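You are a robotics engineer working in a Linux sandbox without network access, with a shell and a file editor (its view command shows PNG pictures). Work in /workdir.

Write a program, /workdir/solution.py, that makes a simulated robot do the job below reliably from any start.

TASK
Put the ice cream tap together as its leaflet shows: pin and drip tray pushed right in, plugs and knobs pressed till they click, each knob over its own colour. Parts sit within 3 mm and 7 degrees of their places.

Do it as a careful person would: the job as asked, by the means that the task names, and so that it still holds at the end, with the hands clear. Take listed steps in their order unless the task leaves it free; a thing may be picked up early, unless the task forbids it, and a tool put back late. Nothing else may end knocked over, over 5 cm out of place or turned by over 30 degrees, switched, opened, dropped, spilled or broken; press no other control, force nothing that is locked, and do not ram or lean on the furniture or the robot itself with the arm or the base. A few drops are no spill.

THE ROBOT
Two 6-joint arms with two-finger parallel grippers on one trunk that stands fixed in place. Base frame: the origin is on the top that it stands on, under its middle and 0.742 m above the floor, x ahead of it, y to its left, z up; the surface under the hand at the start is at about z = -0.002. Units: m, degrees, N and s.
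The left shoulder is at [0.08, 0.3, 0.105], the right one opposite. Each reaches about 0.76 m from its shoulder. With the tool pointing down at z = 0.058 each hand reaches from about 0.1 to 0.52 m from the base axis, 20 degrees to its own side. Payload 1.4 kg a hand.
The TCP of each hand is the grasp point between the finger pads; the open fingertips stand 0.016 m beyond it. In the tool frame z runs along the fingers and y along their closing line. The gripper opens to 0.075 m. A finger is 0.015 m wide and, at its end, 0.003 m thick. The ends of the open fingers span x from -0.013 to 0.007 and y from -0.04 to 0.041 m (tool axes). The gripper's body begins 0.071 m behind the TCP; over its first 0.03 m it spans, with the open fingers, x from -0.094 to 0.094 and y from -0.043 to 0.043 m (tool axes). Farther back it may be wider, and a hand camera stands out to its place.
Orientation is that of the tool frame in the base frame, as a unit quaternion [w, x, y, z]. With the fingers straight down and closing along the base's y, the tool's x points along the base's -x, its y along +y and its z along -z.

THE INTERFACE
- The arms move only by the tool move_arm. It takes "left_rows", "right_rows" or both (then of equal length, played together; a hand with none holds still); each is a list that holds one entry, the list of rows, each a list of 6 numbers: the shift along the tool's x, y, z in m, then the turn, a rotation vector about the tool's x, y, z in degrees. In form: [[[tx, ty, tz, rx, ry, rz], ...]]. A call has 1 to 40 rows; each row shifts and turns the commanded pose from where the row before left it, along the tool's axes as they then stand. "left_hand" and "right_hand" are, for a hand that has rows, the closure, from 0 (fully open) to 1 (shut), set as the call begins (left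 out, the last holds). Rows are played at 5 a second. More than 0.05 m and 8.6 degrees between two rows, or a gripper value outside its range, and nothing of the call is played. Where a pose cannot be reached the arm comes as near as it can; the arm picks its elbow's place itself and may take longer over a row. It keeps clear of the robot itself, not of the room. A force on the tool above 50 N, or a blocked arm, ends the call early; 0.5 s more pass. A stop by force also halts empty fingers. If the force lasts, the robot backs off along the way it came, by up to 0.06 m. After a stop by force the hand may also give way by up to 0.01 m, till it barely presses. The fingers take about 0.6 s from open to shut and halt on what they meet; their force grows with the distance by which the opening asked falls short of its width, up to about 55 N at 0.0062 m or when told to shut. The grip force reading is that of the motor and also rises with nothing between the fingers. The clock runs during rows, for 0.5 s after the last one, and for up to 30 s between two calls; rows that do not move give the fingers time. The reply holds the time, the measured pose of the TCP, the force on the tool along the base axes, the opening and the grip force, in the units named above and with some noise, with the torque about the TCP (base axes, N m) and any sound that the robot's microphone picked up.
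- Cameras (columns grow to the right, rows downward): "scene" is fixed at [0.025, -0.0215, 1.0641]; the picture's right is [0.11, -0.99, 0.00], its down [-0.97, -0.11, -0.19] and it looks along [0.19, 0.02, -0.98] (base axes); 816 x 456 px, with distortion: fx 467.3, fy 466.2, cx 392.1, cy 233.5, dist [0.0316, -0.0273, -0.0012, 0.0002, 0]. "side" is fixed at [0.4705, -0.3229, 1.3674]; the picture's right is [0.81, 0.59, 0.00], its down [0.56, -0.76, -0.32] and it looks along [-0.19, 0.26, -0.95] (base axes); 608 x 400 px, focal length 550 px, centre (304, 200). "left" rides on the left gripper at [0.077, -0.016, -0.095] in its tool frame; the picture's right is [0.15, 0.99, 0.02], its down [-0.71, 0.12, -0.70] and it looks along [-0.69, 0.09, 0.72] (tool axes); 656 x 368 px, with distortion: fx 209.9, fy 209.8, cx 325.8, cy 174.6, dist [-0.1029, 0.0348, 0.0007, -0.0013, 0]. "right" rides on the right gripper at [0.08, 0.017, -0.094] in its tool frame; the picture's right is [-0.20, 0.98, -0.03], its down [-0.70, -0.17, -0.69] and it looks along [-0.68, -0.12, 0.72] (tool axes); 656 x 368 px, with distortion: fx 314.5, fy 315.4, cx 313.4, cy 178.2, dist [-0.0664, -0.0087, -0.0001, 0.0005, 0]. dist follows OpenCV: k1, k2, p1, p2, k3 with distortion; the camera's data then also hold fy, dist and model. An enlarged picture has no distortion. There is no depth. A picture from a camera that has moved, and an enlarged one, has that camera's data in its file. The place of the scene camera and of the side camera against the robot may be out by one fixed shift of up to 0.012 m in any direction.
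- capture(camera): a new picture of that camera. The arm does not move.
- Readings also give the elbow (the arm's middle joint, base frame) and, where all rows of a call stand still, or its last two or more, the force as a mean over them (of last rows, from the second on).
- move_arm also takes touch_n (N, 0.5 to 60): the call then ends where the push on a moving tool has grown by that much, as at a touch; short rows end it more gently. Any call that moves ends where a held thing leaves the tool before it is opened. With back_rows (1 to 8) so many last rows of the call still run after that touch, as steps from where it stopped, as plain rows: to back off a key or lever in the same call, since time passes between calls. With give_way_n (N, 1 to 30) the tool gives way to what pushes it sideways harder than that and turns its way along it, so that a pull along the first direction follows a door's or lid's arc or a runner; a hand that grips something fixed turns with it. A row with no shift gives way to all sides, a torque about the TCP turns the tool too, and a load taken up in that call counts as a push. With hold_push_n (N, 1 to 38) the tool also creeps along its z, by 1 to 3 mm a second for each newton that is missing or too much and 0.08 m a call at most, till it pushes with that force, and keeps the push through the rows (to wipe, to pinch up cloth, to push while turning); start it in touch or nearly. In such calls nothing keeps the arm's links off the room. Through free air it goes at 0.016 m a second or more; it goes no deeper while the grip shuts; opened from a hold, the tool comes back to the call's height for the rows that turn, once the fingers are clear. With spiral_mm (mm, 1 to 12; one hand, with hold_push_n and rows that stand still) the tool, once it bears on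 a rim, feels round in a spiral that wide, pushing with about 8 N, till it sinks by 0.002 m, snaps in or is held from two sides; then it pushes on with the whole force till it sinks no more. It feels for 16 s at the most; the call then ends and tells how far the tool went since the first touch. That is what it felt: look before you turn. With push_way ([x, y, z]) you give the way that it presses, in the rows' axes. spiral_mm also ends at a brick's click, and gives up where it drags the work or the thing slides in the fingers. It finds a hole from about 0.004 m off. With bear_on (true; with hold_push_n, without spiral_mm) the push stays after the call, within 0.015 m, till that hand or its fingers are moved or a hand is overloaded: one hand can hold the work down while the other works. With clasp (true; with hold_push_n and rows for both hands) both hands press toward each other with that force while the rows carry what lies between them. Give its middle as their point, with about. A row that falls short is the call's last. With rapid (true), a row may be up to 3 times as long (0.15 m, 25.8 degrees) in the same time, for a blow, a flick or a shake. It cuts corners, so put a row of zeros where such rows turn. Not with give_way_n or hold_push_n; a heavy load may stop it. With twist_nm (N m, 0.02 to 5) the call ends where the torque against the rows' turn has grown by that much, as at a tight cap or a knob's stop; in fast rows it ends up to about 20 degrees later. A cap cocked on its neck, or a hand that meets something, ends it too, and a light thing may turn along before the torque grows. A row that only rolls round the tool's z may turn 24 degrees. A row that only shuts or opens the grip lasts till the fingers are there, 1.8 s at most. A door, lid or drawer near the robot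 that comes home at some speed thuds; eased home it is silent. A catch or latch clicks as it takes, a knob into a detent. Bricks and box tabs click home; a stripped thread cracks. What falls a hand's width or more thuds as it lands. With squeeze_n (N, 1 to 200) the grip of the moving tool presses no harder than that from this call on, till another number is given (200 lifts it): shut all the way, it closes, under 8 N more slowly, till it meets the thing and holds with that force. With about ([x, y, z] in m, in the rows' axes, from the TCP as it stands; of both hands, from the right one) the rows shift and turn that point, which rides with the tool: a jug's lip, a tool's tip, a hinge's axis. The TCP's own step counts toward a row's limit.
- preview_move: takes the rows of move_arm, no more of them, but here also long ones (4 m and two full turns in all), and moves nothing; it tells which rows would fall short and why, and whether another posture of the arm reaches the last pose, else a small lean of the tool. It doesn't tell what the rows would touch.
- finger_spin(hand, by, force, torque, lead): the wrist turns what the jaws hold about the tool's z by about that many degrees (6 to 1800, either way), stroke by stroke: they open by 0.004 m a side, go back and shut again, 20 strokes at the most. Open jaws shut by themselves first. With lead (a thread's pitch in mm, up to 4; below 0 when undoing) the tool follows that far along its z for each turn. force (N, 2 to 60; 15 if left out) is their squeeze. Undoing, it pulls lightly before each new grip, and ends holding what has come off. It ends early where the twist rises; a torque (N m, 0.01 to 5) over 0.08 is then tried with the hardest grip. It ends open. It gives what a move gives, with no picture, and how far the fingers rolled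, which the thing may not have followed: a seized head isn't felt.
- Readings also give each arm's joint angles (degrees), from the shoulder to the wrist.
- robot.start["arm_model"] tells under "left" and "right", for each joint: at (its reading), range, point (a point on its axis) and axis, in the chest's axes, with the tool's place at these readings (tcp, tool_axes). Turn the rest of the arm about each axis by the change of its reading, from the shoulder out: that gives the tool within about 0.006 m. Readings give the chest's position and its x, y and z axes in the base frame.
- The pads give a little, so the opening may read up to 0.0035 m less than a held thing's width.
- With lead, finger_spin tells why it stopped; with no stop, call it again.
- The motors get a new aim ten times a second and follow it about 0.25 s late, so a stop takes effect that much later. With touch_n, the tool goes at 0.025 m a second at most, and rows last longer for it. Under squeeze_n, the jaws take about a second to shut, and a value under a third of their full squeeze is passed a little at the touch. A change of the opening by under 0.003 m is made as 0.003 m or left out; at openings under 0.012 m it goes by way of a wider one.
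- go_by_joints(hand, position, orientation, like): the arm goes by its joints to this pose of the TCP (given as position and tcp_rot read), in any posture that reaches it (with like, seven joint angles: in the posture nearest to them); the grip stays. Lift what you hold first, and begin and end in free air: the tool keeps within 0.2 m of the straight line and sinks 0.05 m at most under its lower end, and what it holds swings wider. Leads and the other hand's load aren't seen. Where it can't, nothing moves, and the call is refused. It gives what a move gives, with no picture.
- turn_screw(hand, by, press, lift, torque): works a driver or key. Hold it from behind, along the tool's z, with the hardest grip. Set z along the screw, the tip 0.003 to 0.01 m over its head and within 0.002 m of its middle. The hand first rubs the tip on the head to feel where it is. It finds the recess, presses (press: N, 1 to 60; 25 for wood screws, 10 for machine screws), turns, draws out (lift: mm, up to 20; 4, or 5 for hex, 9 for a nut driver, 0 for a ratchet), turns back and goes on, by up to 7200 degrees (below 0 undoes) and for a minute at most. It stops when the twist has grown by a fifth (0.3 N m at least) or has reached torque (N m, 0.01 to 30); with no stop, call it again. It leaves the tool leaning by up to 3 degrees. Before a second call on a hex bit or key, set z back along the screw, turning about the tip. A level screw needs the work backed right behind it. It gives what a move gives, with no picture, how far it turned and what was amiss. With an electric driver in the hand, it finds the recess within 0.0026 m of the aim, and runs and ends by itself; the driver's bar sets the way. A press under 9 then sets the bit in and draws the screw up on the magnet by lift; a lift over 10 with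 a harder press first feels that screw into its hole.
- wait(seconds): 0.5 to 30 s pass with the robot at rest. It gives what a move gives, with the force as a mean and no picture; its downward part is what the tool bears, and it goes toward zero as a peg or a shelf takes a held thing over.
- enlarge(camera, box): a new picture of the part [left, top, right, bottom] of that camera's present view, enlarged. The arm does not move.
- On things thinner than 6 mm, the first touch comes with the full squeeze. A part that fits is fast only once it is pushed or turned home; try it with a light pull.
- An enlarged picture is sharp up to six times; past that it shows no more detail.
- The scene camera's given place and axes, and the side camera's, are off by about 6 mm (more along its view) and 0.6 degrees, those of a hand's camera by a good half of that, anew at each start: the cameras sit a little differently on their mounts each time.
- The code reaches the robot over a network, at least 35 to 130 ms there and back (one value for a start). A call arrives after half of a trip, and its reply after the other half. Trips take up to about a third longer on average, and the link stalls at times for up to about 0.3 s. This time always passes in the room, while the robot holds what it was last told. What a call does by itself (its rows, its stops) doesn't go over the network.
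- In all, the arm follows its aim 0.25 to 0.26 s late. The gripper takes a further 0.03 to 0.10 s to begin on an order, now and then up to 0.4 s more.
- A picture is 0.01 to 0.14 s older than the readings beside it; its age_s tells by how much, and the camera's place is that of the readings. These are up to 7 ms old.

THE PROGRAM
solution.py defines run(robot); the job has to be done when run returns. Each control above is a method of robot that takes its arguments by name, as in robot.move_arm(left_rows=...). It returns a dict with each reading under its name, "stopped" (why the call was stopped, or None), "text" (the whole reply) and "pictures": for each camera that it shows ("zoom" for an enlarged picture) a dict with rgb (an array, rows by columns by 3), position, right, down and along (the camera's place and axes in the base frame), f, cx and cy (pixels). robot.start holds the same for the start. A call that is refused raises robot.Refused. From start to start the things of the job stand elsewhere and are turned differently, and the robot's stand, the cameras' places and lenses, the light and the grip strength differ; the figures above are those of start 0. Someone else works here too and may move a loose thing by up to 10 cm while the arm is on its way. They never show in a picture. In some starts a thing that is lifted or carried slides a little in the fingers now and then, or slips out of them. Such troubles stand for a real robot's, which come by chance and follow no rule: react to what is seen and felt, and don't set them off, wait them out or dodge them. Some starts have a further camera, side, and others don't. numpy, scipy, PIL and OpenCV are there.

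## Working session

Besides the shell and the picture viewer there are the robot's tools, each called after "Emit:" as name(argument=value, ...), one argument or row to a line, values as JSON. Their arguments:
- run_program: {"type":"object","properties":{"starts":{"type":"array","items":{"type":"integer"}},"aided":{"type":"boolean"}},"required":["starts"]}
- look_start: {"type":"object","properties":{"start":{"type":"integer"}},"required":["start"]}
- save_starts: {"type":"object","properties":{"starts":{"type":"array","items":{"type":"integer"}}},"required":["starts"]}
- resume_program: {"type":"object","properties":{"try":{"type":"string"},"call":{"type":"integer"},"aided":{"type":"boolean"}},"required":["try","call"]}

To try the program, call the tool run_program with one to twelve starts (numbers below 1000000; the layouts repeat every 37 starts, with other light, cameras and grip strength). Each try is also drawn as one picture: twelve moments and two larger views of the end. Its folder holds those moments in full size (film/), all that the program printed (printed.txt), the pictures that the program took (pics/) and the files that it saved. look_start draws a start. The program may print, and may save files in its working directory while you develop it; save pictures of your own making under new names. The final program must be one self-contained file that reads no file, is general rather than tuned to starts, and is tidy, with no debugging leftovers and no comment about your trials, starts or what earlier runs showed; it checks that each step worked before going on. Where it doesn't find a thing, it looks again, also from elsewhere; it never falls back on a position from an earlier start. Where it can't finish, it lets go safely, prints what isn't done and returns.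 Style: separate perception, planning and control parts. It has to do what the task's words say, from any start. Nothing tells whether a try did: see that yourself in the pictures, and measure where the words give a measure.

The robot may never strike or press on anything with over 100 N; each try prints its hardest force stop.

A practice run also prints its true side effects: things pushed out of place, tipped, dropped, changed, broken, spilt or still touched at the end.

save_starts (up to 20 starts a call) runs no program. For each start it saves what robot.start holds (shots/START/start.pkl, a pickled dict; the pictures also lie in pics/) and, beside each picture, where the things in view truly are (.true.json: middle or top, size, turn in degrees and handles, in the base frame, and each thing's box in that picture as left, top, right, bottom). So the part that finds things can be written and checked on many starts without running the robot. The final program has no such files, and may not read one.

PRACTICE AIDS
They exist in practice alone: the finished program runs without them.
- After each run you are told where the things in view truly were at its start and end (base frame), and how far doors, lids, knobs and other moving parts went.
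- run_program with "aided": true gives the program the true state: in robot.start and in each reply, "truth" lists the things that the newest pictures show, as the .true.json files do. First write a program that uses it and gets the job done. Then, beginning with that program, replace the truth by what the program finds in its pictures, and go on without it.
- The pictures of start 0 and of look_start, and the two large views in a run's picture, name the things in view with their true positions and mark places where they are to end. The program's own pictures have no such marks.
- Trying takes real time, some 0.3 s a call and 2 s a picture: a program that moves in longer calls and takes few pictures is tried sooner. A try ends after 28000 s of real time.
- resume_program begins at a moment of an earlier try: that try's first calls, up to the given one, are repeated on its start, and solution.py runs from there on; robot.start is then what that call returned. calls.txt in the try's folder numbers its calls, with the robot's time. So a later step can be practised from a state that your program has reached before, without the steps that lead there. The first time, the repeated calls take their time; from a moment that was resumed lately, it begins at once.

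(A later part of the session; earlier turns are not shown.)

```bash
cd /workdir && cat src/d_fit.py
```

```text
from b_shapes import *

# ======================================================================================
# Perception: pictures, colours, and fitting shapes to the edges in pictures
# ======================================================================================

# For each colour: its hue and the leeway of that (degrees), its least and greatest strength.
TINTS = {'blue': (236, 20, 0.35, 9), 'orange': (63, 10, 0.7, 9), 'berry': (5, 14, 0.32, 1.0),
         'vanilla': (76, 12, 0.2, 0.55), 'cocoa': (40, 14, 0.22, 0.72)}


def tint_of(rgb):
    """Two numbers for a colour that do not depend on its brightness: red to green, yellow to blue."""
    logs = np.log(np.maximum(rgb, 0) + 8.0)
    return np.stack([logs[..., 0] - logs[..., 1], (logs[..., 0] + logs[..., 1]) / 2 - logs[..., 2]], -1)


def ramp(value, start, end):
    return np.clip((value - start) / (end - start), 0, 1)


def likeness(rgb, colour):
    """From 0 to 1: how much these colours look like the named one."""
    hue, leeway, least, most = TINTS[colour]
    tint = tint_of(rgb)
    strength = np.linalg.norm(tint, axis=-1)
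    off = np.abs(wrap(np.arctan2(tint[..., 1], tint[..., 0]) - hue * DEG)) / DEG
    return ramp(off, 1.8 * leeway, leeway) * ramp(strength, 0.45 * least, least) * ramp(strength, 1.25 * most, most)


def sample(image, pixels):
    flat = np.asarray(pixels, np.float32).reshape(-1, 2)
    padded = np.resize(flat, (math.ceil(max(len(flat), 1) / 512), 512, 2))
    values = cv2.remap(image, padded, None, cv2.INTER_LINEAR, borderMode=cv2.BORDER_REPLICATE)
    return values.reshape((-1,) + image.shape[2:])[:len(flat)].reshape(np.shape(pixels)[:-1] + image.shape[2:])


class Node:
    """Something rigid whose pose is sought. The columns of `spread` are the twists, along its own
    axes, by which the pose may be off (one standard deviation each)."""

    def __init__(self, frame, spread=None, shapes=(), scale=1.0, scale_spread=0.0, parent=None, traced=True):
        self.start, self.start_scale = frame, scale
        self.shapes, self.parent, self.traced = shapes, parent, traced
        spread = np.zeros((6, 0)) if spread is None or not len(spread) else np.asarray(spread, float)
        spread = np.diag(spread)[:, spread > 0] if spread.ndim == 1 else spread
        self.spread = np.vstack([spread, np.zeros(spread.shape[1])])
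        if scale_spread:
            self.spread = np.column_stack([self.spread, np.eye(7)[6] * scale_spread])
        self.state = np.zeros(self.spread.shape[1])
        self.covariance = self.spread @ self.spread.T
        self.support, self.evidence, self.points, self.shaded = 0.0, 0.0, 0, False

    @property
    def local(self):
        return self.start @ small_motion(self.spread @ self.state)

    @property
    def frame(self):
        return self.local if self.parent is None else self.parent.frame @ self.local

    @property
    def scale(self):
        return self.start_scale * (1 + self.spread[6] @ self.state)

    def lineage(self):
        return [self] + (self.parent.lineage() if self.parent else [])

    def pull(self, points, gradients, own):
        """How readings with these gradients at these points change with the state."""
        frame = self.frame
        offsets, gradients = (points - frame[:3, 3]) @ frame[:3, :3], gradients @ frame[:3, :3]
        growth = (offsets * gradients).sum(1, keepdims=True) * own
        return np.hstack([gradients, np.cross(offsets, gradients), growth]) @ self.spread


class View:
    """A picture without distortion, with the colour cast taken out."""

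    def __init__(self, picture, white, camera):
        self.rgb = np.asarray(picture['rgb'], np.float32) / np.asarray(white, np.float32)
        self.focal, self.centre = float(picture['f']), np.array([picture['cx'], picture['cy']]) - 0.5
        self.size = np.array(self.rgb.shape[1::-1])
        self.camera, self.gripper = camera, []

    def project(self, points):
        local = apply(inverse(self.camera.frame), points)
        return local[..., :2] / np.maximum(local[..., 2:], 1e-3) * self.focal + self.centre

    def rays(self, pixels):
        flat = (np.asarray(pixels, float) - self.centre) / self.focal
        return unit(np.concatenate([flat, np.ones(flat.shape[:-1] + (1,))], -1)) @ self.camera.frame[:3, :3].T

    def on_level(self, pixels, height):
        eye, rays = self.camera.frame[:3, 3], self.rays(pixels)
        return eye + rays * (height - eye[2]) / np.minimum(rays[..., 2:], -1e-3)

    def shows(self, pixels, border=3):
        return ((pixels > border) & (pixels < self.size - 1 - border)).all(-1)


@functools.lru_cache(maxsize=64)
def ball_around(shapes):
    points = skin_of(shapes)
    centre = (points.min(0) + points.max(0)) / 2
    return centre, np.linalg.norm(points - centre, axis=1).max() + 4


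def first_hit(nodes, eye, rays):
    """The multiple of each ray at which it first meets a shape."""
    nearest = np.full(len(rays), np.inf)
    for node in nodes:
        back, size = inverse(node.frame), node.scale * MM
        own_eye, own_rays = apply(back, eye) / size, rays @ back[:3, :3].T / size
        centre, radius = ball_around(tuple(node.shapes))
        near = np.flatnonzero((np.cross(unit(own_rays), centre - own_eye) ** 2).sum(1) < radius ** 2)
        if len(near):
            own_rays = own_rays[near]
            nearest[near] = np.min([nearest[near]] + [s.entry(own_eye, own_rays) for s in node.shapes if s.solid], 0)
    return nearest


class Trace:
    """The edges of one node as one view should show them, and the steps of colour found near them."""

    def __init__(self, view, node, nodes, reach, spacing=7):
        self.view, self.node = view, node
        frame, size, eye = node.frame, node.scale * MM, view.camera.frame[:3, 3]
        own_eye = apply(inverse(frame), eye) / size
        self.step = float(np.clip(spacing * norm(own_eye) / view.focal, 1.0, 4.0))
        self.own_eye = own_eye
        self.solid = np.array([isinstance(shape, (Round, Prism)) and shape.colour is not None for shape in node.shapes])
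        found = [shape.edges(own_eye, self.step) for shape in node.shapes]
        owner = np.concatenate([np.full(len(edges[0]), i) for i, edges in enumerate(found)])
        points, along, out, code = (np.concatenate(column) for column in zip(*found))
        world = apply(frame, points * size)
        keep = np.flatnonzero((code != HIDDEN) & view.shows(view.project(world), 4))
        rays = world[keep] - eye
        sunk = np.array([6.0 if isinstance(shape, Mouth) else 1.0 for shape in node.shapes])[owner[keep]]
        keep = keep[first_hit(nodes + view.gripper, eye, rays) > 1 - sunk * MM / np.linalg.norm(rays, axis=1)]
        self.index, self.points, self.owner, self.code = keep, points[keep], owner[keep], code[keep]
        world = world[keep]
        self.pixels = view.project(world)
        self.tangent = unit(view.project(world + 1e-4 * along[keep] @ frame[:3, :3].T) - self.pixels)
        normal = self.tangent[:, ::-1] * [1, -1]
        outward = view.project(world + 1e-4 * out[keep] @ frame[:3, :3].T) - self.pixels
        self.normal = normal * np.where((normal * outward).sum(1) < 0, -1, 1)[:, None]
        beside = first_hit([node], eye, view.rays(self.pixels + 2.5 * self.normal))
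        self.code = np.where(np.isfinite(beside) & self.solid[self.owner], CREASE, self.code)
        self.per_metre = view.focal / np.maximum((world - eye) @ view.camera.frame[:3, 2], 0.02)
        self.fit = np.zeros(len(keep))
        if len(keep) and reach:
            self.search(int(np.clip(reach * np.median(self.per_metre), 4, 70)))

    def search(self, reach, kept=4):
        steps = np.arange(-reach - 4, reach + 5)
        line = self.pixels[:, None] + steps[:, None] * self.normal[:, None]
        colours = np.mean([sample(self.view.rgb, line + k * self.tangent[:, None]) for k in (-2, -1, 0, 1, 2)], 0)
        shade = colours[:, 4:-4].mean(2) + 30
        slope = np.linalg.norm(colours[:, 2:] - colours[:, :-2], axis=2)[:, 2:-2]
        before, middle, after = slope[:, :-2], slope[:, 1:-1], slope[:, 2:]
        inside = (colours[:, :-8] + colours[:, 1:-7] + colours[:, 2:-6]) / 3
        outside = (colours[:, 8:] + colours[:, 7:-1] + colours[:, 6:-2]) / 3
        contrast = middle / shade
        merit = ((middle >= before) & (middle > after)) * ramp(contrast, 0.02, 0.05) * contrast / (contrast + 0.06)
        merit *= self.view.shows(line[:, 4:-4], 2)
        for i in np.unique(self.owner):
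            rows = (self.owner == i) & (self.code == OUTLINE)
            merit[rows] *= self.plausible(self.node.shapes[i].colour, inside[rows], outside[rows])
            if isinstance(self.node.shapes[i], Stripe):
                merit[self.owner == i] = ramp(tint_of(colours[self.owner == i, 4:-4])[..., 0], 0.05, 0.3)
        offset = steps[4:-4] + np.clip(0.5 * (after - before) / (2 * middle - before - after + 1e-6), -0.5, 0.5)
        best = np.argsort(-merit * np.exp(-0.5 * (offset / reach) ** 2), axis=1)[:, :kept]
        self.offsets, self.merits = np.take_along_axis(offset, best, 1), np.take_along_axis(merit, best, 1)

    def plausible(self, colour, inside, outside):
        if colour in TINTS:
            in_shade = 0.6 * self.node.shaded * ramp(inside.mean(-1) / (outside.mean(-1) + 5), 0.45, 0.25)
            return np.maximum(ramp(likeness(inside, colour) - 0.8 * likeness(outside, colour), 0.1, 0.6), in_shade)
        if colour == 'black':
            return ramp((inside.mean(-1) + 5) / (outside.mean(-1) + 5) - 0.15 * self.node.shaded, 0.9, 0.55)
        if colour == 'shade':
            return 1.0 * (inside.mean(-1) < outside.mean(-1))
        return 1.0

    def measure(self, width):
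        """Points, gradients, misses in pixels and weights, with steps trusted within `width` (m)."""
        camera = self.view.camera.frame
        world = apply(self.node.frame, self.points * self.node.scale * MM)
        pixels = self.view.project(world)
        misses = self.offsets - ((pixels - self.pixels) * self.normal).sum(1, keepdims=True)
        width = np.maximum(width * self.per_metre, 0.8)
        trust = self.merits / (1 + (misses / width[:, None]) ** 2 / 2) ** 2
        best = trust.argmax(1)[:, None]
        miss, self.fit = np.take_along_axis(misses, best, 1)[:, 0], np.take_along_axis(trust, best, 1)[:, 0]
        depthwise = -((pixels - self.view.centre) * self.normal).sum(1) / self.view.focal
        gradients = np.column_stack([self.normal, depthwise]) @ camera[:3, :3].T * self.per_metre[:, None]
        return world, gradients, miss, self.fit * np.where(self.code == CREASE, 0.25, 1) / (2.5 * width) ** 2


def fit(views, nodes, reach, fine=0.25 * MM):
    """Moves nodes and cameras, each within its spread, till the shapes' edges lie on edges in the
    pictures. `reach` is how far off they may be at first. Sets each node's support, the share of its
    outline that was found, and its evidence, the length of edge (mm) found beyond what chance gives."""
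    free = []
    for node in list(nodes) + [view.camera for view in views]:
        free += [n for n in node.lineage() if len(n.state) and n not in free]
    ends = np.cumsum([0] + [len(n.state) for n in free])
    span = {node: slice(a, b) for node, a, b in zip(free, ends, ends[1:])}
    width, traces, normal = max(reach / 2, fine), [], np.eye(ends[-1])
    for _ in range(2 + max(0, round(math.log(width / fine, 2.5)))):
        traces = [Trace(view, node, nodes, 3 * width) for view in views for node in nodes if node.traced]
        traces = [trace for trace in traces if len(trace.points)]
        for share in (1.0, 1.0, 0.7, 0.5):
            normal, target = np.eye(ends[-1]), -np.concatenate([n.state for n in free] + [[]])
            for trace in traces:
                world, gradients, miss, weight = trace.measure(max(width * share, fine))
                rows = np.zeros((len(miss), ends[-1]))
                for sign, chain in ((1, trace.node.lineage()), (-1, trace.view.camera.lineage())):
                    for node in chain:
                        if node in span:
                            rows[:, span[node]] += sign * node.pull(world, gradients, node is trace.node and sign > 0)
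                normal += (rows.T * weight) @ rows
                target += (rows.T * weight) @ miss
            change = np.linalg.solve(normal, target)
            for node in free:
                node.state = node.state + change[span[node]]
        width = max(width / 2.5, fine)
    covariance = np.linalg.inv(normal)
    for node in free:
        node.covariance = node.spread @ covariance[span[node], span[node]] @ node.spread.T
    for node in nodes:
        fits = np.concatenate([t.fit[t.code == OUTLINE] for t in traces if t.node is node] + [[]])
        node.points, node.support = len(fits), float(fits.sum() / (len(fits) + 3))
        node.evidence = sum((t.fit - 0.33).sum() * t.step for t in traces if t.node is node)
    return traces


class Matcher:
    """Slides the edges of a node over a coarse copy of a picture, to find it from far off."""

    def __init__(self, view, point, radius, extent, grain):
        self.view, eye = view, view.camera.frame
        self.depth = max((point - eye[:3, 3]) @ eye[:3, 2], 0.03)
        self.step = max(grain * view.focal / self.depth, 0.7)
        self.reach = int(radius * view.focal / self.depth / self.step) + 1
        self.half = self.reach + int(min(extent * view.focal / self.depth, view.size.max()) / self.step) + 2
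        self.middle = view.project(point)
        grid = np.moveaxis(np.mgrid[-self.half:self.half + 1, -self.half:self.half + 1], 0, -1)[..., ::-1]
        self.pixels = self.middle + self.step * grid
        self.rgb = sample(cv2.GaussianBlur(view.rgb, (0, 0), 0.5 * self.step), self.pixels)
        self.inside, self.maps = view.shows(self.pixels, 1), {}

    def responses(self, colour):
        """For sixteen outward directions, how much each pixel looks like such an edge of this colour."""
        if colour not in self.maps:
            image = likeness(self.rgb, colour) if colour in TINTS else -np.log(self.rgb.mean(2) + 25)
            slope = -np.dstack([cv2.Sobel(image.astype(np.float32), -1, 1 - k, k) for k in (0, 1)]) / 8
            size = np.linalg.norm(slope, axis=2) + 1e-9
            signed = colour in TINTS or colour in ('black', 'shade')
            strength = self.inside * size ** 2 / (size ** 2 + (0.08 if signed else 0.025) ** 2)
            cosines = np.moveaxis(slope / size[..., None] @ ring(np.arange(16) * math.pi / 8)[:, :2].T, -1, 0)
            maps = (np.maximum(cosines, 0) if signed else cosines) ** 8 * strength
            self.maps[colour] = [cv2.GaussianBlur(cv2.dilate(m.astype(np.float32), np.ones((2, 2))), (3, 3), 0.7)
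                                 for m in maps]
        return self.maps[colour]

    def edges(self, node, nodes):
        """The points of a node's edges in view, and for each the map of responses and its weight."""
        trace = Trace(self.view, node, nodes, 0, spacing=2.5 * self.step)
        bins = np.round(np.arctan2(trace.normal[:, 1], trace.normal[:, 0]) * 8 / math.pi).astype(int) % 16
        maps = [self.responses(node.shapes[owner].colour if code == OUTLINE else None)[k]
                for k, owner, code in zip(bins, trace.owner, trace.code)]
        return apply(node.frame, trace.points * node.scale * MM), maps, np.where(trace.code == OUTLINE, 1.0, 0.5)

    def cells(self, points):
        return np.round((self.view.project(points) - self.middle) / self.step + 0.5).astype(int) + self.half

    def best(self, node, blockers=()):
        """The best score (0 to 1) of a node, and the shift across the view that gives it."""
        total, count = np.zeros((2 * self.reach + 1,) * 2, np.float32), 3.0
        points, maps, weights = self.edges(node, [node, *blockers])
        for (u, v), responses, weight in zip(self.cells(points) - self.reach, maps, weights):
            if min(u, v) >= 0 and max(u, v) <= 2 * (self.half - self.reach):
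                total += weight * responses[v:v + len(total), u:u + len(total)]
                count += weight
        v, u = np.unravel_index(total.argmax(), total.shape)
        move = np.array([u - self.reach, v - self.reach, 0]) * self.step * self.depth / self.view.focal
        return float(total[v, u] / count), self.view.camera.frame[:3, :3] @ move

    def hide(self, blockers):
        """Leaves out what these nodes cover, and their edges."""
        hits = first_hit(blockers, self.view.camera.frame[:3, 3], self.view.rays(self.pixels).reshape(-1, 3))
        self.inside &= ~ndimage.binary_dilation(np.isfinite(hits).reshape(self.inside.shape), iterations=2)

    def rate(self, node, blockers, moves):
        """The scores (0 to 1) of a node when it is shifted by each of these moves."""
        total, count = np.zeros(len(moves)), 10.0
        points, maps, weights = self.edges(node, [node, *blockers])
        for cells, responses, weight in zip(self.cells(points[:, None] + moves).clip(0, 2 * self.half), maps, weights):
            total += weight * responses[cells[:, 1], cells[:, 0]]
            count += weight * (1 + self.inside[cells[:, 1], cells[:, 0]]) / 2
        return total / count
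```

```bash
cd /workdir && cat src/g_world.py
```

```text
from f_table import *

# ======================================================================================
# Perception: all that is known of the bench, and how new pictures change it
# ======================================================================================

PINCH = shift(10 * MM * EZ)
SURE = 0.52
FOOT = np.array([0.037, 0.1, 0.056])


def slip_between(before, after):
    """By how much a part has slid and turned at the pads between two of its poses in a hand."""
    slip = twist_between(inverse(before) @ PINCH, inverse(after) @ PINCH)
    return np.array([norm(slip[:3]), norm(slip[3:])])


def squared(in_hand):
    """A part's pose in the hand once the pads have turned its axis across their closing line, or along it."""
    axis = in_hand[:3, 2]
    return turned_about(in_hand, rot_between(axis, axis * (EY if abs(axis[1]) > 0.7 else 1 - EY)), PINCH[:3, 3])


def least_support(kind):
    """How well pictures must bear a part out for it to count as seen. Bare metal has edges all over."""
    return 0.4 if kind.colour is None else 0.27


class World:
    def __init__(self, start):
        self.arms = [Arm(hand, start) for hand in HANDS]
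        self.calibration = Calibration(self.arms)
        self.shapes, self.flavours, self.tap_known = tap_shapes(), None, False
        self.parts, self.overview, self.mishaps = [], None, []
        self.clutter, self.covered = np.zeros(MAP_SHAPE, np.float32), np.ones(MAP_SHAPE, bool)

    @property
    def table(self):
        return self.calibration.state[2]

    @property
    def scale(self):
        return self.calibration.scale

    def other(self, arm):
        return self.arms[arm is self.arms[0]]

    def on_tap(self, points):
        return apply(self.calibration.tap, np.asarray(points, float) * self.scale * MM)

    def way(self, seat):
        return self.calibration.tap[:3, :3] @ seat.way

    def seat_frame(self, seat, short=0.0):
        return self.calibration.tap @ pose(seat.axes, (seat.place - seat.way * short) * self.scale * MM)

    def offset(self, seat, part):
        """How far a part is short of its seat and beside the way in (mm), and by how much it is turned."""
        frame = inverse(self.calibration.tap) @ part.frame
        home = pose(seat.axes, seat.place)
        miss = apply(frame, seat.lead * self.scale * MM) / (self.scale * MM) - apply(home, seat.lead)
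        axis = 2 if part.kind.fold > 2 else 0
        turned = angle_between(frame[:3, axis], home[:3, axis])
        return -miss @ seat.way, norm(np.cross(miss, seat.way)), max(turned, angle_between(frame[:3, 2], home[:3, 2]))

    def loose(self, kind):
        return [part for part in self.parts if part.kind is kind and part.seat is None and part.in_hand is None]

    def tap_node(self, traced=False):
        return Node(self.calibration.tap, shapes=self.shapes, scale=self.scale, traced=traced)

    def part_nodes(self, without=None):
        return [part.node(self.scale) for part in self.parts if part is not without]

    def blockers(self, without=None):
        return [self.tap_node()] + self.part_nodes(without)

    def note(self, reply):
        for arm in self.arms:
            before = arm.q
            arm.note(reply)
            self.calibration.travelled(arm, norm(arm.q - before))
            if arm.held:
                arm.held.frame = arm.tool @ arm.held.in_hand

    def heights(self, without=None):
        """The height of everything over the table, but for one part and for what the hands hold."""
        heights = self.clutter.copy()
        heights[footprint(ring(np.arange(12) * math.pi / 6) * 0.06)] = 0.03
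        heights[footprint(self.on_tap(BASE))] = PLATE * MM * self.tap_known
        nodes = [self.tap_node()] * self.tap_known
        parts = [part for part in self.parts if part is not without and part.in_hand is None]
        nodes += [part.node(self.scale) for part in parts]
        if not any(part.kind is PIN and part.seat for part in self.parts):
            nodes += [Node(part.frame, shapes=LEVER_BERTH, scale=self.scale) for part in parts if part.kind is LEVER and part.seat]
        for node in nodes:
            centre, radius = ball_around(tuple(node.shapes))
            centre = apply(node.frame, centre * self.scale * MM)
            cells = np.argwhere(footprint(centre + corners((-1, -1, 0), (1, 1, 0)) * radius * self.scale * MM))
            eye = centre * [1, 1, 0] + EZ * (self.table + 20)
            tops = 20 * (1 - first_hit([node], eye, place_of(cells, self.table) - eye))
            np.maximum.at(heights, tuple(cells.T), tops)
        return heights

    # The tap and the arms

    def learn_cameras(self, views):
        for arm in self.arms:
            own = [view for view in views if view.arm is arm]
            arm.white = colour_cast(own)
            for view in own:
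                view.rgb /= arm.white.astype(np.float32)
            self.calibration.set_bracket(arm, find_bracket(arm, own))

    def sight_tap(self, view, frame, play, blockers=()):
        """How well a view bears out the tap near this pose, and the sighting. Valves and plugs that are
        home count as marks of the tap."""
        view.anchor(play)
        nodes, move = [Node(frame, shapes=self.shapes, scale=self.scale), *blockers], frame @ inverse(self.calibration.tap)
        for part in self.parts:
            if part.kind in (VALVE, PLUG) and part.seat and part.seat.done:
                spread = np.array([0.25, 0.25, 0.5, 0, 0, 0]) * MM
                nodes.append(Node(move @ self.seat_frame(part.seat), spread, part.kind.shapes, self.scale))
            else:
                nodes.append(Part(part.kind, move @ part.frame if part.seat else part.frame).node(self.scale))
        fit([view], nodes, min(play, 5 * MM), 0.3 * MM)
        points = sum(node.points for node in nodes)
        support = sum(node.support * node.points for node in nodes) / points if points > 50 else 0.0
        if points > 50: log('  tap', view.arm.hand, round(support, 2), points, (self.calibration.miss(self.calibration.state, view.sighting(nodes[0])) / [MM, MM, MM, DEG, DEG, DEG]).round(1))  # DEV
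        return support, view.sighting(nodes[0])

    def seek_tap(self, view, rough):
        """The sighting of the tap in a view from a camera that may be tilted by several degrees, or None."""
        top, best = apply(rough, TOP * self.scale * MM * EZ), (SURE, None)
        for tilt in [0 * EZ, *(4 * DEG * ring(np.arange(6) * math.pi / 3)), *(8 * DEG * ring(np.arange(10) * math.pi / 5))]:
            found = self.sight_tap(view, turned_about(rough, rot(tilt), top), 20 * MM)
            best = max(best, found, key=lambda option: option[0])
            if best[0] > SURE + 0.1:
                break
        return best[1]

    def absorb(self, sightings, rounds=2):
        """Refines the calibration; the parts in the tap go with the tap."""
        before = self.calibration.tap
        self.calibration.absorb(sightings, rounds)
        self.carry_with_tap(before)

    def carry_with_tap(self, before):
        for part in self.parts:
            if part.seat:
                part.frame = self.calibration.tap @ inverse(before) @ part.frame

    def match_tap(self, view):
        """The tap's rough pose from its edges in one view, sought around where it stood. It may be None."""
        tap, best = self.calibration.tap, (0.3, None)
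        for x, y in itertools.product((-0.07, 0, 0.07), repeat=2):
            middle = self.on_tap((0, 0, TOP - 10)) + [x, y, 0]
            if not view.shows(view.project(middle), 20):
                continue
            matcher = Matcher(view, middle, 0.05, 0.16, 3 * MM)
            for turn in np.arange(-35, 36, 7) * DEG:
                node = Node(shift([x, y, 0]) @ tap @ spin(turn), shapes=self.shapes, scale=self.scale)
                score, move = matcher.best(node)
                if score > best[0]:
                    best = score, shift(view.on_level(view.project(middle + move), middle[2]) - middle) @ node.frame
        return best[1]

    def find_tap(self, views, moved=True):
        """Finds the tap wherever it stands. Tells whether it was seen."""
        sightings, frame = [], None
        for view in views:
            view.anchor()
            rough = None if self.overview else spot_tap(view, self.table, self.scale)
            if rough is None and self.tap_known:
                rough = frame if self.overview and len(sightings) > 1 else self.match_tap(view)
            found = None if rough is None else self.seek_tap(view, rough)
            if found:
                sightings, frame = sightings + [found], rough
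        if sightings and moved:
            before = self.calibration.tap
            self.calibration.state[[0, 1, 3]] = *frame[:2, 3], heading(frame[:3, 0])
            self.calibration.loosen_tap(0.05)
            self.carry_with_tap(before)
            self.tap_known = True
        self.absorb(sightings, 6)
        return bool(sightings)

    def track_tap(self, views, play, least, blockers=()):
        """Refines the calibration by the views that bear the tap out by `least`. Gives the arm of each."""
        found = [self.sight_tap(view, self.calibration.tap, play, blockers) for view in views]
        sightings = [sighting for support, sighting in found if support > least]
        if self.overview and sightings and min(map(self.calibration.slip, sightings)) > 2.5 * MM:
            self.calibration.loosen_tap(0.01)
        self.absorb(sightings, 2 + 2 * (len(views) > 2))
        for view in views:
            view.anchor()
        return [sighting[0] for sighting in sightings]

    def read_labels(self, views):
        """The flavours of the three labels from left to right, or None where the views leave it open."""
        likes, blockers = np.zeros((3, 3)), self.blockers()
        spots = np.array([(FRONT - 1, y, TOP - 24.3 + z) for y in range(-20, 21, 4) for z in (-11, -8, 8, 11)])
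        for view, (row, y) in itertools.product(views, enumerate(ROWS)):
            points, eye = self.on_tap(spots + EY * y), view.camera.frame[:3, 3]
            pixels = view.project(points)
            shown = view.shows(pixels) & (first_hit(blockers + view.gripper, eye, points - eye) > 1)
            if unit(points[0] - eye) @ self.calibration.tap[:3, 0] > 0.25:
                likes[row] += [np.mean(likeness(sample(view.rgb, pixels), flavour) * shown) for flavour in FLAVOURS]
        rated = sorted((likes[range(3), order].sum(), order) for order in itertools.permutations(range(3)))
        if rated[-1][0] > 1.3 * rated[-2][0] + 0.3:
            self.flavours = [FLAVOURS[k] for k in rated[-1][1]]
            self.shapes = tap_shapes(self.flavours)
        return self.flavours

    # The table

    def take_stock(self, views):
        """Starts afresh with the loose parts that a round of views shows. Gives those known before."""
        untouched, former = self.overview is None, [part for part in self.parts if not part.seat]
        self.overview = Overview(views, self.tap_node(), self.table)
        self.parts = [part for part in self.parts if part.seat]
        for kind in STOCK:
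            wanted = self.missing(kind)
            if wanted:
                rests = [0] if kind is LEVER and untouched else range(len(kind.rests))
                self.parts += find_parts(self.overview, kind, wanted, self.scale, self.explained(3 * MM), rests)[:wanted]
        self.draw_map()
        return former

    def missing(self, kind):
        return STOCK[kind] - sum(part.kind is kind for part in self.parts)

    def explained(self, margin):
        mask = footprint(self.on_tap(BASE), margin)
        for arm in self.arms:
            mask |= footprint(arm.kinematics.base + corners(-FOOT, FOOT), margin)
        for part in self.parts:
            mask |= footprint(part.skin(self.scale), margin)
        return mask

    def draw_map(self):
        self.clutter, self.covered = self.overview.heights(self.explained(13 * MM))
        for arm in self.arms:
            foot = footprint(arm.kinematics.base + ring(np.arange(12) * math.pi / 6) * [0.08, 0.14, 0])
            self.clutter[foot] = np.minimum(self.clutter[foot], 0.02)

    def recognise(self, kind, views, place, radius, expected=None):
        """The part of this kind that close views show near a place on the table, or None."""
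        blockers = self.blockers(expected)
        part = match_part(kind, views, np.array([*place[:2], self.table]), radius, self.scale, blockers,
                          range(len(kind.rests)))
        if expected:
            same = refine_part(expected, views, self.scale, blockers, 5 * MM)
            part = same if same.evidence > part.evidence - (12 if expected.support > 0.6 else 3) else part
        log('recognise', kind.name, round(part.support, 2), round(part.frame[2, 2], 1), part.middle(self.scale), expected and (round(same.support, 2), (twist_between(expected.frame, part.frame) / [MM, MM, MM, DEG, DEG, DEG]).round(1)))  # DEV
        show('rec', views, [part.node(self.scale, [])] + blockers)  # DEV
        return part if part.support > 0.4 else None

    # Parts in a hand and in the tap

    def drop(self, arm):
        """Takes the part that has left a hand to lie on the table below it."""
        part, arm.held = arm.held, None
        part.frame, part.in_hand = shift(EZ * (self.table - part.skin(self.scale)[:, 2].min())) @ part.frame, None

    def likely_slips(self, views):
        """The few slides and turns between the pads that best explain views of a held part."""
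        part, tool = views[0].arm.held, views[0].tool
        slides = np.array([(x, 0, z) for x in np.arange(-24, 25, 1.5) for z in np.arange(-24, 25, 1.5)]) * MM
        tilts = np.arange(-90, 91, 5) * DEG
        matchers = [Matcher(view, part.middle(self.scale), 0.03, part.kind.radius * MM, MM) for view in views]
        matchers[0].hide(views[0].gripper[:3])
        scores = -0.1 * np.abs(tilts)[:, None] - 3 * np.linalg.norm(slides, axis=1)
        for row, tilt in zip(scores, tilts):
            frame = tool.frame @ PINCH @ pose(rot_about(1, tilt)) @ inverse(PINCH) @ part.in_hand
            node = Node(frame, shapes=part.kind.shapes, scale=self.scale)
            row += sum(matcher.rate(node, self.blockers(part), slides @ tool.frame[:3, :3].T) for matcher in matchers)
        peaks = np.argwhere(scores == ndimage.maximum_filter(scores.reshape(len(tilts), 33, 33), 5).reshape(scores.shape))
        return [pose(rot_about(1, tilts[i]), slides[j]) for i, j in peaks[np.argsort(-scores[tuple(peaks.T)])[:5]]]

    def fit_held(self, views, in_hand, slack, reach, slip=np.eye(4)):
        """The held part's node, fitted from this pose in the hand after a slip."""
        part = views[0].arm.held
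        for view in views:
            view.anchor(0.5 * MM * (len(views) > 1))
        spread = np.array([4 * MM, 0.7 * MM, 4 * MM, 2 * DEG, 8 * DEG, 2 * DEG]) * (0.4 if part.kind is TRAY else 1)
        grip = Node(PINCH @ slip, spread * slack, parent=views[0].tool)
        roll = [0, 0, 0, 0, 0, 10 * DEG * slack * (part.kind is LEVER)]
        held = Node(inverse(PINCH) @ in_hand, roll, part.kind.shapes, self.scale, parent=grip)
        held.shaded = True
        fit(views, [held, self.tap_node(len(views) > 1)] + self.part_nodes(part), reach)
        return held

    def watch_held(self, views, slack):
        """Refines how the part lies in the hand that took the first view. `slack` (1 at most) is how
        unsure that is. Tells whether the views show the part, unless it is hidden in them."""
        arm = views[0].arm
        part, back = arm.held, inverse(arm.tool_at(views[0].q))
        fits = [self.fit_held(views, part.in_hand, slack, (3 + 4 * slack) * MM), self.fit_held(views, part.in_hand, 1, 10 * MM)]
        if fits[0].points < 12:
            return True
        if fits[0].support < 0.6:
            fits += [self.fit_held(views, part.in_hand, 1, 3 * MM, slip) for slip in self.likely_slips(views)]
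        best = max(fits, key=lambda node: node.evidence + 4 * (node is fits[0])
                   - 0.4 * (slip_between(part.in_hand, back @ node.frame) / [MM, DEG]).sum())
        if slack == 1 and len(views) > 1 and part.kind.fold in (1, ROUND):
            twin = self.fit_held(views, back @ best.frame @ part.kind.twin(self.scale), 1, 5 * MM)
            log('twin', part.kind.name, round(best.evidence), round(twin.evidence))  # DEV
            best = twin if twin.evidence > best.evidence + 25 else best
        log('held', round(best.support, 2), best.points, (twist_between(inverse(PINCH), inverse(PINCH) @ inverse(arm.tool_at(views[0].q)) @ best.frame @ inverse(part.in_hand)) / [MM, MM, MM, DEG, DEG, DEG]).round(1), np.round([n.evidence for n in fits]))  # DEV
        show('held', views, [best, self.tap_node(len(views) > 1)] + self.part_nodes(part))  # DEV
        seen = best.support > least_support(part.kind)
        if seen:
            part.in_hand = back @ best.frame
            part.frame = arm.tool @ part.in_hand
        return seen

    def watch_seated(self, seat, views):
        """Refines where a part sits that was put in its seat. Tells whether the views show it."""
        part, best = seat.part, None
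        way, short = self.way(seat), self.offset(seat, seat.part)[0]
        home = min(self.seat_frame(seat) @ part.kind.turns, key=lambda frame: norm(frame - part.frame))
        guesses = [(home, 0.35)] + [(shift(way * advance * self.scale * MM) @ part.frame, 1.0)
                                    for advance in sorted(np.arange(short, -8 - 24 * (part.kind is LEVER), -5), key=abs)[:14]]
        blockers = self.blockers(part)
        for frame, play in guesses:
            spread = np.column_stack([np.diag([1.5 * MM] * 3 + [3 * DEG] * 3) * play, np.r_[way @ frame[:3, :3] * 0.01, 0, 0, 0]])
            node = Node(frame, spread, part.kind.shapes, self.scale)
            node.shaded = part.kind is TRAY
            fit(views, [node] + blockers, 4 * MM)
            if best is None or node.support > best.support + 0.01:
                best = node
        seen = best.support > least_support(part.kind)
        if seen:
            part.frame = best.frame
        log('seated', round(best.support, 2), best.points, np.array(self.offset(seat, part)) / [1, 1, DEG])  # DEV
        show('seated', views, [best] + blockers)  # DEV
        return seen
```

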